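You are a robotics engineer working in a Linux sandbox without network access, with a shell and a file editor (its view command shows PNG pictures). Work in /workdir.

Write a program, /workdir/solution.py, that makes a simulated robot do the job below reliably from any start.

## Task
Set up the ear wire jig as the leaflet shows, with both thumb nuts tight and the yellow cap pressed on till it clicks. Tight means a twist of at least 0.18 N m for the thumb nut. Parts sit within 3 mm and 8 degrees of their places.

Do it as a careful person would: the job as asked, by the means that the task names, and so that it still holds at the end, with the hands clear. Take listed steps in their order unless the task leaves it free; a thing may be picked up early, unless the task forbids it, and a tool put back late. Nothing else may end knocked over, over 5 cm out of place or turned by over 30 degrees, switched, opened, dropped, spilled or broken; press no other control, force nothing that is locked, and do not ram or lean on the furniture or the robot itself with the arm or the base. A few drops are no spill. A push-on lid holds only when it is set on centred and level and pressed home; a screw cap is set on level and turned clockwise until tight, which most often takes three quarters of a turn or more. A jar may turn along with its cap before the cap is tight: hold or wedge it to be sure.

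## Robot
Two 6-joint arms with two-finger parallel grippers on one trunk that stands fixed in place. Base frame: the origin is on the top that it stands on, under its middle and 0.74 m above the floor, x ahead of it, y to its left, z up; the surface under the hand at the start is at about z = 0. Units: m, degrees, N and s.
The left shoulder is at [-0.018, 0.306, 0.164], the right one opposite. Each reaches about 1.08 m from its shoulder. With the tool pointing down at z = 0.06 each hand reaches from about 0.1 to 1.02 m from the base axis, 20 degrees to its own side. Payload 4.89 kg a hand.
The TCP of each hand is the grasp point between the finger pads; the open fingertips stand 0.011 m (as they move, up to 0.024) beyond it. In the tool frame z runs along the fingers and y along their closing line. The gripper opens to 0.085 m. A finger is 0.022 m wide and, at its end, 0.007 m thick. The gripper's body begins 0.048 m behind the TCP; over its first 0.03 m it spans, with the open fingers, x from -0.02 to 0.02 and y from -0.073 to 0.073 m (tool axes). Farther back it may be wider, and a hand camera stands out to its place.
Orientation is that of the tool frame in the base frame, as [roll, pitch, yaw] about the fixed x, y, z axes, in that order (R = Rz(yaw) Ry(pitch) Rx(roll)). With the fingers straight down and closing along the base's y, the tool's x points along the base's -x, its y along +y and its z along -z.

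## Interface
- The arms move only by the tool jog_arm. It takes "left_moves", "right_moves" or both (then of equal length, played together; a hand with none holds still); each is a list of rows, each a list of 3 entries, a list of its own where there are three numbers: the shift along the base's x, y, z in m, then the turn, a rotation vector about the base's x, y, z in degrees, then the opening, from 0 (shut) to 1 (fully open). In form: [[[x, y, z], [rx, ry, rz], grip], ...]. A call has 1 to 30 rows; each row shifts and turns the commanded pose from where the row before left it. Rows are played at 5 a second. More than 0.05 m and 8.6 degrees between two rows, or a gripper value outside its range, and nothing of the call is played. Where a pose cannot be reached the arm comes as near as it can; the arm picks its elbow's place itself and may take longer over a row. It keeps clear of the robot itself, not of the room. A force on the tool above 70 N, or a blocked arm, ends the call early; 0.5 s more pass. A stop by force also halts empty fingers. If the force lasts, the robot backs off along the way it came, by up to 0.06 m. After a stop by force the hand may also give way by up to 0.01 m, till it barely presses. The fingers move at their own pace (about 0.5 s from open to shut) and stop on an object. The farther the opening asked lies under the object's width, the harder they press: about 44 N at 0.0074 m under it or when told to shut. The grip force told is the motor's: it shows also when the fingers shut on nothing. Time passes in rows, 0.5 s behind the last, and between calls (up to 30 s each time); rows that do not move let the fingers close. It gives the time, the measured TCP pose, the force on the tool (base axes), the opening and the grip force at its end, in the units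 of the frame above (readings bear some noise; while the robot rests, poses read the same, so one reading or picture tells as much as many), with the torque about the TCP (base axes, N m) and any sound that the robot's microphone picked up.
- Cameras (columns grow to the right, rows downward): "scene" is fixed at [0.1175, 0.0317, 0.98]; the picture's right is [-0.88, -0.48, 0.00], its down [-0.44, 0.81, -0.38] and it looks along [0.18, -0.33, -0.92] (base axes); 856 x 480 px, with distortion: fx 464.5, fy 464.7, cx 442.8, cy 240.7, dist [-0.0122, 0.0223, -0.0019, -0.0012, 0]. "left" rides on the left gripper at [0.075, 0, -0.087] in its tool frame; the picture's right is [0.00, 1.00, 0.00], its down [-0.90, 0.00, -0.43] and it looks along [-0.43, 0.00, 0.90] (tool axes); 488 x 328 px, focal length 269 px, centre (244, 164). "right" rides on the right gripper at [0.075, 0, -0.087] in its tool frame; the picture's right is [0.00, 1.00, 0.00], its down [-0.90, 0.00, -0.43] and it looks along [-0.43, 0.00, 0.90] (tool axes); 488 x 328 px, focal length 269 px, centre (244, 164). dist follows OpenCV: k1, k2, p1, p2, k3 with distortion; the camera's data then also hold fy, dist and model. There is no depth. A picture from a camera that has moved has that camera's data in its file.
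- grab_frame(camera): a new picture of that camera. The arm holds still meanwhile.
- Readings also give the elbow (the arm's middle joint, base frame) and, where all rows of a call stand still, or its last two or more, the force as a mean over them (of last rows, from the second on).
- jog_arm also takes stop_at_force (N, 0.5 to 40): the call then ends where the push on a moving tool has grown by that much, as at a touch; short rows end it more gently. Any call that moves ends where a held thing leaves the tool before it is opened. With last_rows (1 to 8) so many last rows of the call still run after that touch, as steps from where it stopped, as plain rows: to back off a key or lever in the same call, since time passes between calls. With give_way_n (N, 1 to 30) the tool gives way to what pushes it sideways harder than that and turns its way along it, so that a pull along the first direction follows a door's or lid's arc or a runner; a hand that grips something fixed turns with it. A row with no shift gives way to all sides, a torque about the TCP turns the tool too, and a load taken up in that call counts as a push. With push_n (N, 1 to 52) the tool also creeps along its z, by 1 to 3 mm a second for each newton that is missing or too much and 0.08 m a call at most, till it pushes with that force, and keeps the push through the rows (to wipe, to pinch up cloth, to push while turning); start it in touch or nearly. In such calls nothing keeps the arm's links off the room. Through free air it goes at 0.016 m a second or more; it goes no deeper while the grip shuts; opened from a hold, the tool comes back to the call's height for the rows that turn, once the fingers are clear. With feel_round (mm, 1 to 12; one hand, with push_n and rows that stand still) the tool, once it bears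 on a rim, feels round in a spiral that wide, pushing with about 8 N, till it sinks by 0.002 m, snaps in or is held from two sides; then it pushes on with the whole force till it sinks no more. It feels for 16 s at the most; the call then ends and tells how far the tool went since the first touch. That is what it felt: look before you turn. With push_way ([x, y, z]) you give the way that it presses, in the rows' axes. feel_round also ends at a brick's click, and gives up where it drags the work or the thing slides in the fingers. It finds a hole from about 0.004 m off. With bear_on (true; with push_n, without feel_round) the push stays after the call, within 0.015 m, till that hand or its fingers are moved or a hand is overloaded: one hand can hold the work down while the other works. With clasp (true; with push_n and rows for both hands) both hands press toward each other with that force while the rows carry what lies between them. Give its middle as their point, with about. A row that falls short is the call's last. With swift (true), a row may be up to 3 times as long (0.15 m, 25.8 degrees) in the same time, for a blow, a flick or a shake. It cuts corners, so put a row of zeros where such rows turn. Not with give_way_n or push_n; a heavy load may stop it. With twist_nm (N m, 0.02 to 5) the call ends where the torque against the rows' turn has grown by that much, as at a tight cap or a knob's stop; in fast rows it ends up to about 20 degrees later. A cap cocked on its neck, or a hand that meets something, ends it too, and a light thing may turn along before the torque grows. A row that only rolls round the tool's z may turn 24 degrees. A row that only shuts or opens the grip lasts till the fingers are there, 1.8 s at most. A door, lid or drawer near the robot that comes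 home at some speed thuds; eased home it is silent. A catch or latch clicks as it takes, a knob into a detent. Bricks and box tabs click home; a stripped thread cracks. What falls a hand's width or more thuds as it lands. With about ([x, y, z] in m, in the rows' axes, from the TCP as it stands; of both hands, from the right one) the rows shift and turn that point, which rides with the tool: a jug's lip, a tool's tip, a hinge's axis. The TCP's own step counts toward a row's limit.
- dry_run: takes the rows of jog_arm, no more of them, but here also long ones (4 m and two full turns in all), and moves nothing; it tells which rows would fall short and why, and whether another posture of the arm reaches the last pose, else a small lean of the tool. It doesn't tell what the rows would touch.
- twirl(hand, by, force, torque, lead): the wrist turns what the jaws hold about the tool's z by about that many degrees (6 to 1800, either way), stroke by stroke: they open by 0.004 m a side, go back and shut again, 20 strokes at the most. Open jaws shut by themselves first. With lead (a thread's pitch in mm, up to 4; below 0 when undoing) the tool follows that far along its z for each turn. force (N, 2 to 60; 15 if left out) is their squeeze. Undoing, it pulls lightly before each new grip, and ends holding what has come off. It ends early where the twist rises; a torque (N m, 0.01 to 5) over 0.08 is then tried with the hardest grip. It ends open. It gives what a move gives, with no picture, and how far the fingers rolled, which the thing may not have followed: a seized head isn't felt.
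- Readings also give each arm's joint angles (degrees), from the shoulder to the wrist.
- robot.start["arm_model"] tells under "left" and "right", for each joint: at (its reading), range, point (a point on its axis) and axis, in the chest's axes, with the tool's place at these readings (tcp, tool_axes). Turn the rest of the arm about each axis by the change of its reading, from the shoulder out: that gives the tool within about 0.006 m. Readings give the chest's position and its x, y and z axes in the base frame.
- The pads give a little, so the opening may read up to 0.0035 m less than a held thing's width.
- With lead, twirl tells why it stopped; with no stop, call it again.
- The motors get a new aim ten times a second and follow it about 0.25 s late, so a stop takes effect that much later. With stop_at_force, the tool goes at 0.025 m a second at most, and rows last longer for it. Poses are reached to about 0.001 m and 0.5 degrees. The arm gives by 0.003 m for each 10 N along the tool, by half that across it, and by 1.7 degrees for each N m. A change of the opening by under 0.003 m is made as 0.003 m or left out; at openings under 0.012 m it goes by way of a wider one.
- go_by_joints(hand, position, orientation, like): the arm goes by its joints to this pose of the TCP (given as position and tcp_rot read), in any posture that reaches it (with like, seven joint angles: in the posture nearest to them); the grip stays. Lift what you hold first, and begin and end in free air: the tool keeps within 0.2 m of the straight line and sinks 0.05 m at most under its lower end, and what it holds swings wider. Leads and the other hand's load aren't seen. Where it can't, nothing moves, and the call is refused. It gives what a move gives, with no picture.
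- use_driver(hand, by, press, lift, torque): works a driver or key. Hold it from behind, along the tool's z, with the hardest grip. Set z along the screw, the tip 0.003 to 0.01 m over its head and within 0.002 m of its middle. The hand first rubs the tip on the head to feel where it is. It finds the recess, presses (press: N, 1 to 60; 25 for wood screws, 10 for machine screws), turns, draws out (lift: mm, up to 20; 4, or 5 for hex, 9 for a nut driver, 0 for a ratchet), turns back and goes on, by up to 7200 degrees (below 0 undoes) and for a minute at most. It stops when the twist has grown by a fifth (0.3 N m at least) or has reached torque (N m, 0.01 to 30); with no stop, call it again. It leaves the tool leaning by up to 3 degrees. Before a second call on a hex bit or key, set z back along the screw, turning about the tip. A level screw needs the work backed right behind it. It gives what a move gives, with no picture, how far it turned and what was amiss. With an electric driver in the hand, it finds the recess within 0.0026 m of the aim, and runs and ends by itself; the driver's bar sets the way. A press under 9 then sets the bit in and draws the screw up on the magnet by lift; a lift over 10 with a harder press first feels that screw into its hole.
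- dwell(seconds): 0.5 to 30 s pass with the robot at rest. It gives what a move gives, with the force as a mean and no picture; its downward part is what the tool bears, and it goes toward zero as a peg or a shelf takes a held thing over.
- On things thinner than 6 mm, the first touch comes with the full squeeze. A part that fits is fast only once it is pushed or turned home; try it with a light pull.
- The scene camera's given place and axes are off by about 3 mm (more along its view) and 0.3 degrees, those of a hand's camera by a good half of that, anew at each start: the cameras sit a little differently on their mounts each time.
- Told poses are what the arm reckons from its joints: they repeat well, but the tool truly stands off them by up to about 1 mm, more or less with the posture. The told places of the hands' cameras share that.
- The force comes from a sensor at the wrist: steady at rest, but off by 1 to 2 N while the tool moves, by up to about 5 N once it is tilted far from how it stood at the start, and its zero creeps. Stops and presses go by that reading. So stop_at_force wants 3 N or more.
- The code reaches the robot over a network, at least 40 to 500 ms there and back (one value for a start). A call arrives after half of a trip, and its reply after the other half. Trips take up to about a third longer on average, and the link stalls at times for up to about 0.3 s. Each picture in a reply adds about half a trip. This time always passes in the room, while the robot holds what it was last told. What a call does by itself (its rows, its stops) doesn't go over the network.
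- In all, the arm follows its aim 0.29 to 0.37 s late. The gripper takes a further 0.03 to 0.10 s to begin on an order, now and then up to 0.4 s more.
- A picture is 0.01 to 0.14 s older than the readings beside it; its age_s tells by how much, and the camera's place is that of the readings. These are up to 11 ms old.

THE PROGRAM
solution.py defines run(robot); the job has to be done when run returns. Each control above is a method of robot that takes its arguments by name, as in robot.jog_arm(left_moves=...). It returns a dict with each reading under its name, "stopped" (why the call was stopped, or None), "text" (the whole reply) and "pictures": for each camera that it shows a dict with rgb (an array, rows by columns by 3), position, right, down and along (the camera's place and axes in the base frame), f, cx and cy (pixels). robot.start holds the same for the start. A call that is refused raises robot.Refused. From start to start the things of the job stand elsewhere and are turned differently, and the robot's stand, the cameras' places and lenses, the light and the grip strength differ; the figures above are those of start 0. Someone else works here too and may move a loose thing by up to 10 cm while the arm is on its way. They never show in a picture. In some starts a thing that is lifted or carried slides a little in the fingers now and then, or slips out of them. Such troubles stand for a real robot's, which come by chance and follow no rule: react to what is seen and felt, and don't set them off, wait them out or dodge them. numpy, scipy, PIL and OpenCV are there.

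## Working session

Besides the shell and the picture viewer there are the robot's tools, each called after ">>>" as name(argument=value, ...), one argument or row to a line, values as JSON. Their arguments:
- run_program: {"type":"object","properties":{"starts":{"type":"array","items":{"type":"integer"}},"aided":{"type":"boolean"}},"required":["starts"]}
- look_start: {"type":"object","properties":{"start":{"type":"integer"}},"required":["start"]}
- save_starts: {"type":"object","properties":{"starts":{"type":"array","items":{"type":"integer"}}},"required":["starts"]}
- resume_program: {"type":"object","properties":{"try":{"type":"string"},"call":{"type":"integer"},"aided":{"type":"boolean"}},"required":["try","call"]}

Start 0 reads:
clock: 0.0
left_position: [0.4738, -0.0252, 0.257]
left_tcp_rot: [179.9, 0.0, -180.0]
left_force: [0.0, 0.0, 0.0]
left_moment: [0.0, 0.0, 0.0]
left_opening: 0.0852
left_grasp_force: 0.1
left_joint angles: [34.4, 14.8, 0.0, 86.3, 101.1, 90.0, 34.4]
left_elbow: [0.1461, 0.3529, 0.5752]
right_position: [0.4508, -0.5362, 0.3034]
right_tcp_rot: [180.0, 0.1, 180.0]
right_force: [0.0, 0.0, 0.0]
right_moment: [0.0, 0.0, 0.0]
right_opening: 0.0852
right_grasp_force: 0.1
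right_joint angles: [-35.8, -14.5, 0.0, 108.9, 94.5, 90.0, -35.8]
right_elbow: [-0.0222, -0.3521, 0.576]
chest position: [-0.0, 0.0, 0.1641]
chest axes: [[1.0, 0.0004, 0.0], [-0.0004, 1.0, 0.0], [0.0, 0.0, 1.0]]
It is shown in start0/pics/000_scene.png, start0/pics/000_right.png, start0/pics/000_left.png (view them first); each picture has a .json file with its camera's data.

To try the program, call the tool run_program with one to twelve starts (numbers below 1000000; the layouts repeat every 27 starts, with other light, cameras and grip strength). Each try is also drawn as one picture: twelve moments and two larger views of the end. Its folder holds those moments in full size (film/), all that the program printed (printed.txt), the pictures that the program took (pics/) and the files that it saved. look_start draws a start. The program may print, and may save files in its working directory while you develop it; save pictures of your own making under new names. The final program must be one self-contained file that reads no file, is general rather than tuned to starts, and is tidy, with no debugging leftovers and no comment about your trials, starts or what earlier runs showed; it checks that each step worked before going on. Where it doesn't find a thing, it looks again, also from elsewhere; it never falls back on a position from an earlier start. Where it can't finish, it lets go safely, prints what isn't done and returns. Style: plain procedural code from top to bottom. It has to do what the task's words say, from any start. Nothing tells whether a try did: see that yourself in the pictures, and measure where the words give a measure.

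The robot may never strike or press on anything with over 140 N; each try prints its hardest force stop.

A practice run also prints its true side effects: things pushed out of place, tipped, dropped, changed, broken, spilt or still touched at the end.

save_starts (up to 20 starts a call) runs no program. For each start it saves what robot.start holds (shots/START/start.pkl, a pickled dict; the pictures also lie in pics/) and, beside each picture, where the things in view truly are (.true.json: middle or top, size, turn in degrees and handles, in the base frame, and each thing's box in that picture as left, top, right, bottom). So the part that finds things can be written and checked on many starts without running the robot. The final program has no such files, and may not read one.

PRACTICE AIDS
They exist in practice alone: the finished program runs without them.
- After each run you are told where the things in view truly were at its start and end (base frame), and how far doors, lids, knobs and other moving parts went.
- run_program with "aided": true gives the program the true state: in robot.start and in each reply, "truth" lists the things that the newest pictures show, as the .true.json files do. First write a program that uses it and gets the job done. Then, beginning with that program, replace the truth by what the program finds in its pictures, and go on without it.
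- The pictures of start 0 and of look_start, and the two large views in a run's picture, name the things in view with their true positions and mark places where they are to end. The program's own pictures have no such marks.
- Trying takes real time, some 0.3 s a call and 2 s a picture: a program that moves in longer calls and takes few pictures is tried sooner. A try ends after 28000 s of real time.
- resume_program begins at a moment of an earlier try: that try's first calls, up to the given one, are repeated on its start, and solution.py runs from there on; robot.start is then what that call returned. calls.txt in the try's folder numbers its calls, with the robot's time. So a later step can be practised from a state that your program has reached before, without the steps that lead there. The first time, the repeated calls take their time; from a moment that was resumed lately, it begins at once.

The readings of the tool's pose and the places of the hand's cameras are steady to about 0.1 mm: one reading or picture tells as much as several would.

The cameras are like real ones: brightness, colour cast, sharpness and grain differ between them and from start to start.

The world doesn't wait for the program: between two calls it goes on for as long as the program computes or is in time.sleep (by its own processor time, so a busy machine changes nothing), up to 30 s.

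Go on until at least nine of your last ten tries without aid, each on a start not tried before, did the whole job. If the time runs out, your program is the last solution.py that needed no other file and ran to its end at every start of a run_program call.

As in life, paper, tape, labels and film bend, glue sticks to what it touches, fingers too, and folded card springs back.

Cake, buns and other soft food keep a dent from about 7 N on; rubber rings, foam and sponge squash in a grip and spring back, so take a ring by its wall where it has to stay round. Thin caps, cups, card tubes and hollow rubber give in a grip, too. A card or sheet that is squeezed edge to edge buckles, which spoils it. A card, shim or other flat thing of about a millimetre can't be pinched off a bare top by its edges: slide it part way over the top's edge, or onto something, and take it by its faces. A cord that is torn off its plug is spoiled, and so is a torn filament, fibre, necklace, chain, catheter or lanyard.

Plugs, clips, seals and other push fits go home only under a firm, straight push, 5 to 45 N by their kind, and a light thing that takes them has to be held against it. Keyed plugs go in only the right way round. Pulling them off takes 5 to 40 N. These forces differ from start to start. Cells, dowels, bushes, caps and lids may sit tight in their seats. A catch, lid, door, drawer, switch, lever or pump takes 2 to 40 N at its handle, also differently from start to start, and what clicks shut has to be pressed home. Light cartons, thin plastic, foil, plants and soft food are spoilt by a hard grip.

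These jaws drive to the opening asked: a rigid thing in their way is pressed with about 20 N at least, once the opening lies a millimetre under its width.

```bash
cd /workdir; ls -laR . | head -50; cat start0/pics/*.json; nproc; free -g; python3 -c "import cv2,scipy,numpy;print(cv2.__version__,scipy.__version__,numpy.__version__)"; pip list 2>/dev/null
```

```text
.:
total 16
drwxr-xr-x  4 agent agent 4096 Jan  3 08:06 .
drwxr-xr-x 22 root  root  4096 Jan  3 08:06 ..
drwxr-xr-x  2 agent agent 4096 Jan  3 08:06 pics
drwxr-xr-x  3 agent agent 4096 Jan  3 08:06 start0

./pics:
total 8
drwxr-xr-x 2 agent agent 4096 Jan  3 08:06 .
drwxr-xr-x 4 agent agent 4096 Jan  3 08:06 ..

./start0:
total 12
drwxr-xr-x 3 agent agent 4096 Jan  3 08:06 .
drwxr-xr-x 4 agent agent 4096 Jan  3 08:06 ..
drwxr-xr-x 2 agent agent 4096 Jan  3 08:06 pics

./start0/pics:
total 972
drwxr-xr-x 2 agent agent   4096 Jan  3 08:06 .
drwxr-xr-x 3 agent agent   4096 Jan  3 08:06 ..
-rw-r--r-- 1 agent agent    196 Jan  1  1970 000_left.json
-rw-r--r-- 1 agent agent 230139 Jan  1  1970 000_left.png
-rw-r--r-- 1 agent agent    197 Jan  1  1970 000_right.json
-rw-r--r-- 1 agent agent 195679 Jan  1  1970 000_right.png
-rw-r--r-- 1 agent agent    276 Jan  1  1970 000_scene.json
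-rw-r--r-- 1 agent agent 544564 Jan  1  1970 000_scene.png
{"position": [0.3985, -0.0251, 0.3441], "right": [-0.0006, 1.0, 0.0003], "down": [0.9025, 0.0004, 0.4307], "along": [0.4307, 0.0005, -0.9025], "f": 268.9, "cx": 244.0, "cy": 164.0, "age_s": 0.085}{"position": [0.3755, -0.5347, 0.3903], "right": [-0.0006, 1.0, -0.0009], "down": [0.9016, 0.001, 0.4326], "along": [0.4326, -0.0005, -0.9016], "f": 268.9, "cx": 244.0, "cy": 164.0, "age_s": 0.098}{"position": [0.1175, 0.0317, 0.98], "right": [-0.8783, -0.4782, 0.0], "down": [-0.4423, 0.8123, -0.3802], "along": [0.1818, -0.3339, -0.9249], "f": 464.5, "cx": 442.8, "cy": 240.7, "fy": 464.7, "dist": [-0.0122, 0.0223, -0.0019, -0.0012, 0], "model": "radial", "age_s": 0.08}2
               total        used        free      shared  buff/cache   available
Mem:               3           0           3           0           0           3
Swap:              0           0           0
4.12.0 1.16.1 2.3.5
```

View /workdir/start0/pics/000_scene.png

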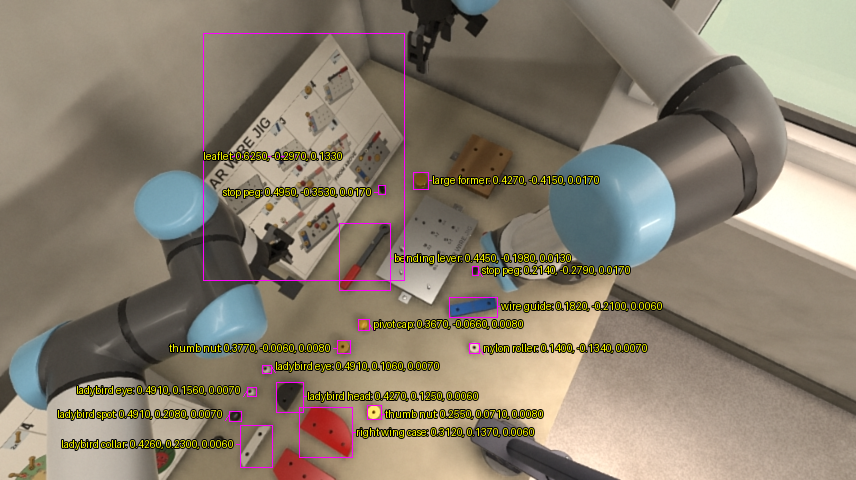

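View /workdir/start0/pics/000_right.png

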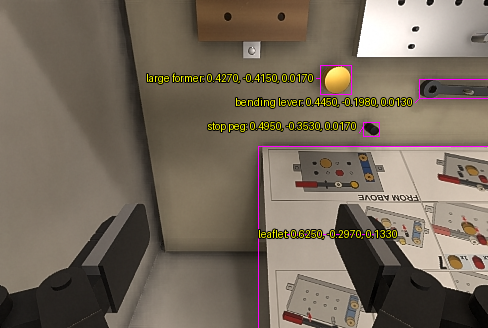

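View /workdir/start0/pics/000_left.png

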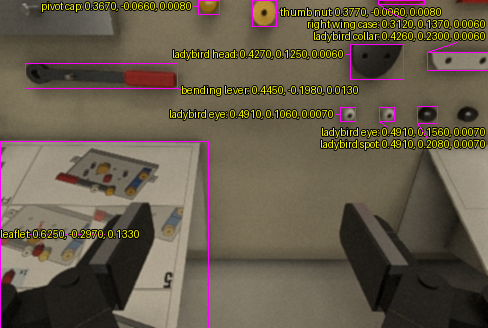

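>>> save_starts(
  starts=[0,1,2,3,4,5,6,7,8,9,10,11,12,13,14,15,16,17,18,19],
)

```text
shots/0: start.pkl, pics/000_scene.true.json, pics/000_right.true.json, pics/000_left.true.json
shots/1: start.pkl, pics/000_scene.true.json, pics/000_right.true.json, pics/000_left.true.json
shots/2: start.pkl, pics/000_scene.true.json, pics/000_right.true.json, pics/000_left.true.json
shots/3: start.pkl, pics/000_scene.true.json, pics/000_right.true.json, pics/000_left.true.json
shots/4: start.pkl, pics/000_scene.true.json, pics/000_right.true.json, pics/000_left.true.json
shots/5: start.pkl, pics/000_scene.true.json, pics/000_right.true.json, pics/000_left.true.json
shots/6: start.pkl, pics/000_scene.true.json, pics/000_right.true.json, pics/000_left.true.json
shots/7: start.pkl, pics/000_scene.true.json, pics/000_right.true.json, pics/000_left.true.json
shots/8: start.pkl, pics/000_scene.true.json, pics/000_right.true.json, pics/000_left.true.json
shots/9: start.pkl, pics/000_scene.true.json, pics/000_right.true.json, pics/000_left.true.json
shots/10: start.pkl, pics/000_scene.true.json, pics/000_right.true.json, pics/000_left.true.json
shots/11: start.pkl, pics/000_scene.true.json, pics/000_right.true.json, pics/000_left.true.json
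shots/12: start.pkl, pics/000_scene.true.json, pics/000_right.true.json, pics/000_left.true.json
shots/13: start.pkl, pics/000_scene.true.json, pics/000_right.true.json, pics/000_left.true.json
shots/14: start.pkl, pics/000_scene.true.json, pics/000_right.true.json, pics/000_left.true.json
shots/15: start.pkl, pics/000_scene.true.json, pics/000_right.true.json, pics/000_left.true.json
shots/16: start.pkl, pics/000_scene.true.json, pics/000_right.true.json, pics/000_left.true.json
shots/17: start.pkl, pics/000_scene.true.json, pics/000_right.true.json, pics/000_left.true.json
shots/18: start.pkl, pics/000_scene.true.json, pics/000_right.true.json, pics/000_left.true.json
shots/19: start.pkl, pics/000_scene.true.json, pics/000_right.true.json, pics/000_left.true.json
```

```bash
cd /workdir; ls shots/0/pics; cat shots/0/pics/000_scene.true.json; echo; python3 -c "
import pickle
d=pickle.load(open('shots/0/start.pkl','rb'))
for k,v in d.items():
    if k!='pictures': print(k,':',v)
print({k:{a:(b if a!='rgb' else b.shape) for a,b in v.items()} for k,v in d['pictures'].items()})
"
```

```text
000_left.json
000_left.png
000_left.true.json
000_right.json
000_right.png
000_right.true.json
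000_scene.json
000_scene.png
000_scene.true.json
{"time_s": 0.0, "things": [{"name": "large former", "centre": [0.427, -0.415, 0.017], "size": [0.034, 0.034, 0.034], "yaw": -87.0, "tilt": 0, "foot_top_z": [0.0, 0.034], "box": [413, 172, 428, 189]}, {"name": "stop peg", "centre": [0.214, -0.279, 0.017], "size": [0.013, 0.013, 0.034], "yaw": 153.0, "tilt": 0, "foot_top_z": [0.0, 0.034], "box": [472, 266, 478, 275]}, {"name": "stop peg", "centre": [0.495, -0.353, 0.017], "size": [0.013, 0.013, 0.034], "yaw": 142.0, "tilt": 0, "foot_top_z": [0.0, 0.034], "box": [378, 185, 385, 194]}, {"name": "wire guide", "centre": [0.182, -0.21, 0.006], "size": [0.024, 0.1, 0.012], "yaw": 130.0, "tilt": 0, "foot_top_z": [0.0, 0.012], "box": [449, 297, 497, 317]}, {"name": "bending lever", "centre": [0.445, -0.198, 0.013], "size": [0.177, 0.024, 0.026], "yaw": 88.0, "tilt": 0, "foot_top_z": [0.0, 0.026], "box": [339, 223, 390, 290]}, {"name": "nylon roller", "centre": [0.14, -0.134, 0.007], "size": [0.02, 0.02, 0.014], "yaw": -178.0, "tilt": 0, "foot_top_z": [0.0, 0.014], "box": [469, 343, 479, 353]}, {"name": "thumb nut", "centre": [0.377, -0.006, 0.008], "size": [0.026, 0.026, 0.015], "yaw": 9.0, "tilt": 0, "foot_top_z": [0.0, 0.015], "box": [337, 340, 350, 353]}, {"name": "thumb nut", "centre": [0.255, 0.071, 0.008], "size": [0.026, 0.026, 0.015], "yaw": 25.0, "tilt": 0, "foot_top_z": [0.0, 0.015], "box": [367, 405, 381, 419]}, {"name": "pivot cap", "centre": [0.367, -0.066, 0.008], "size": [0.022, 0.022, 0.015], "yaw": -39.0, "tilt": 0, "foot_top_z": [0.0, 0.015], "box": [358, 319, 369, 330]}, {"name": "ladybird eye", "centre": [0.491, 0.106, 0.007], "size": [0.016, 0.016, 0.013], "yaw": 90.0, "tilt": 0, "foot_top_z": [0.0, 0.013], "box": [262, 365, 271, 373]}, {"name": "ladybird head",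 "centre": [0.427, 0.125, 0.006], "size": [0.056, 0.038, 0.011], "yaw": -90.0, "tilt": 0, "foot_top_z": [0.0, 0.011], "box": [276, 382, 303, 412]}, {"name": "ladybird eye", "centre": [0.491, 0.156, 0.007], "size": [0.016, 0.016, 0.013], "yaw": 90.0, "tilt": 0, "foot_top_z": [0.0, 0.013], "box": [247, 387, 256, 396]}, {"name": "right wing case", "centre": [0.312, 0.137, 0.006], "size": [0.055, 0.112, 0.011], "yaw": -90.0, "tilt": 0, "foot_top_z": [0.0, 0.011], "box": [299, 407, 352, 457]}, {"name": "ladybird spot", "centre": [0.491, 0.208, 0.007], "size": [0.02, 0.02, 0.014], "yaw": 90.0, "tilt": 0, "foot_top_z": [0.0, 0.014], "box": [229, 411, 241, 421]}, {"name": "leaflet", "centre": [0.625, -0.297, 0.133], "size": [0.42, 0.193, 0.265], "yaw": -90.0, "tilt": 0, "foot_top_z": [0.0, 0.265], "box": [203, 33, 404, 280]}, {"name": "ladybird collar", "centre": [0.426, 0.23, 0.006], "size": [0.084, 0.019, 0.011], "yaw": -90.0, "tilt": 0, "foot_top_z": [0.0, 0.011], "box": [240, 425, 272, 467]}]}
stopped : None
text : clock: 0.0
left_position: [0.4738, -0.0252, 0.257]
left_tcp_rot: [179.9, 0.0, -180.0]
left_force: [0.0, 0.0, 0.0]
left_moment: [0.0, 0.0, 0.0]
left_opening: 0.0852
left_grasp_force: 0.1
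left_joint angles: [34.4, 14.8, 0.0, 86.3, 101.1, 90.0, 34.4]
left_elbow: [0.1461, 0.3529, 0.5752]
right_position: [0.4508, -0.5362, 0.3034]
right_tcp_rot: [180.0, 0.1, 180.0]
right_force: [0.0, 0.0, 0.0]
right_moment: [0.0, 0.0, 0.0]
right_opening: 0.0852
right_grasp_force: 0.1
right_joint angles: [-35.8, -14.5, 0.0, 108.9, 94.5, 90.0, -35.8]
right_elbow: [-0.0222, -0.3521, 0.576]
chest position: [-0.0, 0.0, 0.1641]
chest axes: [[1.0, 0.0004, 0.0], [-0.0004, 1.0, 0.0], [0.0, 0.0, 1.0]]
clock : 0.0
left_position : [0.4738, -0.0252, 0.257]
left_tcp_rot : [179.9, 0.0, -180.0]
left_force : [0.0, 0.0, 0.0]
left_moment : [0.0, 0.0, 0.0]
left_opening : 0.0852
left_grasp_force : 0.1
left_joint angles : [34.4, 14.8, 0.0, 86.3, 101.1, 90.0, 34.4]
left_elbow : [0.1461, 0.3529, 0.5752]
right_position : [0.4508, -0.5362, 0.3034]
right_tcp_rot : [180.0, 0.1, 180.0]
right_force : [0.0, 0.0, 0.0]
right_moment : [0.0, 0.0, 0.0]
right_opening : 0.0852
right_grasp_force : 0.1
right_joint angles : [-35.8, -14.5, 0.0, 108.9, 94.5, 90.0, -35.8]
right_elbow : [-0.0222, -0.3521, 0.576]
chest position : [-0.0, 0.0, 0.1641]
chest axes : [[1.0, 0.0004, 0.0], [-0.0004, 1.0, 0.0], [0.0, 0.0, 1.0]]
arm_model : {'left': {'at': [34.39, 14.81, 0.0, 86.32, 101.05, 90.03, 34.38], 'range': [[-170.0, 170.0], [-95.0, 112.0], [0.0, 0.0], [2.0, 164.0], [-66.0, 273.0], [-170.0, 170.0], [-175.0, 175.0]], 'point': [[0.06, 0.42, 0.0], [-0.0179, 0.3061, 0.0], [-0.0179, 0.3061, 0.0], [0.1457, 0.3529, 0.4109], [0.4631, 0.1356, 0.3353], [0.3914, 0.0308, 0.3353], [0.4738, -0.0256, 0.2351]], 'axis': [[0.0, 0.0, -1.0], [0.5648, 0.8252, 0.0], [0.0, 0.0, 0.0], [0.5648, 0.8252, 0.0], [-0.5648, -0.8252, 0.0], [0.8252, -0.5648, -0.0013], [0.0008, -0.0012, 1.0]], 'slides': [False, False, False, False, False, False, False], 'tcp':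 [0.4737, -0.0254, 0.0931], 'tool_axes': [[-1.0, 0.0002, 0.0008], [0.0002, 1.0, 0.0012], [-0.0008, 0.0012, -1.0]]}, 'right': {'at': [-35.79, -14.46, 0.0, 108.86, 94.48, 89.95, -35.79], 'range': [[-170.0, 170.0], [-95.0, 112.0], [0.0, 0.0], [2.0, 164.0], [-66.0, 273.0], [-170.0, 170.0], [-175.0, 175.0]], 'point': [[0.06, -0.42, 0.0], [0.1407, -0.3081, 0.0], [0.1407, -0.3081, 0.0], [-0.022, -0.3523, 0.4116], [0.2951, -0.5809, 0.3815], [0.3693, -0.4778, 0.3815], [0.4506, -0.5363, 0.2816]], 'axis': [[0.0, 0.0, 1.0], [0.5849, 0.8111, 0.0], [0.0, 0.0, 0.0], [0.5849, 0.8111, 0.0], [-0.5849, -0.8111, 0.0], [-0.8111, 0.5849, -0.0012], [0.0015, -0.0001, -1.0]], 'slides': [False, False, False, False, False, False, False], 'tcp': [0.4508, -0.5363, 0.1395], 'tool_axes': [[-1.0, 0.0001, -0.0015], [0.0001, 1.0, -0.0001], [0.0015, -0.0001, -1.0]]}}
{'scene': {'position': array([0.1175, 0.0317, 0.98  ]), 'right': array([-0.8783, -0.4782,  0.    ]), 'down': array([-0.4423,  0.8123, -0.3802]), 'along': array([ 0.1818, -0.3339, -0.9249]), 'f': 464.5, 'cx': 442.8, 'cy': 240.7, 'fy': 464.7, 'dist': array([-0.0122,  0.0223, -0.0019, -0.0012,  0.    ]), 'model': 'radial', 'age_s': 0.08, 'rgb': (480, 856, 3)}, 'right': {'position': array([ 0.3755, -0.5347,  0.3903]), 'right': array([-6.e-04,  1.e+00, -9.e-04]), 'down': array([0.9016, 0.001 , 0.4326]), 'along': array([ 4.326e-01, -5.000e-04, -9.016e-01]), 'f': 268.9, 'cx': 244.0, 'cy': 164.0, 'age_s': 0.098, 'rgb': (328, 488, 3)}, 'left': {'position': array([ 0.3985, -0.0251,  0.3441]), 'right': array([-6.e-04,  1.e+00,  3.e-04]), 'down': array([9.025e-01, 4.000e-04, 4.307e-01]), 'along': array([ 4.307e-01,  5.000e-04, -9.025e-01]), 'f': 268.9, 'cx': 244.0, 'cy': 164.0, 'age_s': 0.085, 'rgb': (328, 488, 3)}}
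```

>>> save_starts(
  starts=[20,21,22,23,24,25,26,27,28,29,30,31,32,33,34,35,36,37,38,39],
)

```text
shots/20: start.pkl, pics/000_scene.true.json, pics/000_right.true.json, pics/000_left.true.json
shots/21: start.pkl, pics/000_scene.true.json, pics/000_right.true.json, pics/000_left.true.json
shots/22: start.pkl, pics/000_scene.true.json, pics/000_right.true.json, pics/000_left.true.json
shots/23: start.pkl, pics/000_scene.true.json, pics/000_right.true.json, pics/000_left.true.json
shots/24: start.pkl, pics/000_scene.true.json, pics/000_right.true.json, pics/000_left.true.json
shots/25: start.pkl, pics/000_scene.true.json, pics/000_right.true.json, pics/000_left.true.json
shots/26: start.pkl, pics/000_scene.true.json, pics/000_right.true.json, pics/000_left.true.json
shots/27: start.pkl, pics/000_scene.true.json, pics/000_right.true.json, pics/000_left.true.json
shots/28: start.pkl, pics/000_scene.true.json, pics/000_right.true.json, pics/000_left.true.json
shots/29: start.pkl, pics/000_scene.true.json, pics/000_right.true.json, pics/000_left.true.json
shots/30: start.pkl, pics/000_scene.true.json, pics/000_right.true.json, pics/000_left.true.json
shots/31: start.pkl, pics/000_scene.true.json, pics/000_right.true.json, pics/000_left.true.json
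shots/32: start.pkl, pics/000_scene.true.json, pics/000_right.true.json, pics/000_left.true.json
shots/33: start.pkl, pics/000_scene.true.json, pics/000_right.true.json, pics/000_left.true.json
shots/34: start.pkl, pics/000_scene.true.json, pics/000_right.true.json, pics/000_left.true.json
shots/35: start.pkl, pics/000_scene.true.json, pics/000_right.true.json, pics/000_left.true.json
shots/36: start.pkl, pics/000_scene.true.json, pics/000_right.true.json, pics/000_left.true.json
shots/37: start.pkl, pics/000_scene.true.json, pics/000_right.true.json, pics/000_left.true.json
shots/38: start.pkl, pics/000_scene.true.json, pics/000_right.true.json, pics/000_left.true.json
shots/39: start.pkl, pics/000_scene.true.json, pics/000_right.true.json, pics/000_left.true.json
```

```bash
cd /workdir; mkdir -p dev; cat > dev/mont.py <<'E'
import sys,cv2,numpy as np
def mont(files,out,cols,scale=1.0,label=True):
    ims=[]
    for f in files:
        im=cv2.imread(f) if isinstance(f,str) else f
        im=cv2.resize(im,None,fx=scale,fy=scale,interpolation=cv2.INTER_CUBIC if scale>1 else cv2.INTER_AREA)
        if label and isinstance(f,str): cv2.putText(im,f[-30:],(3,12),0,0.4,(0,255,255),1)
        ims.append(im)
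    h=max(i.shape[0] for i in ims);w=max(i.shape[1] for i in ims)
    rows=(len(ims)+cols-1)//cols
    M=np.zeros((rows*h,cols*w,3),np.uint8)
    for k,i in enumerate(ims): M[k//cols*h:k//cols*h+i.shape[0],k%cols*w:k%cols*w+i.shape[1]]=i
    cv2.imwrite(out,M)
if __name__=='__main__':
    mont(sys.argv[4:],sys.argv[1],int(sys.argv[2]),float(sys.argv[3]))
E
python3 dev/mont.py dev/m1.png 2 1 shots/{1,2,3,4,5,6}/pics/000_scene.png; python3 dev/mont.py dev/m2.png 3 0.75 shots/{7,8,9,10,11,12,13,14,15,16,17,18}/pics/000_scene.png
```

```text
(no output)
```

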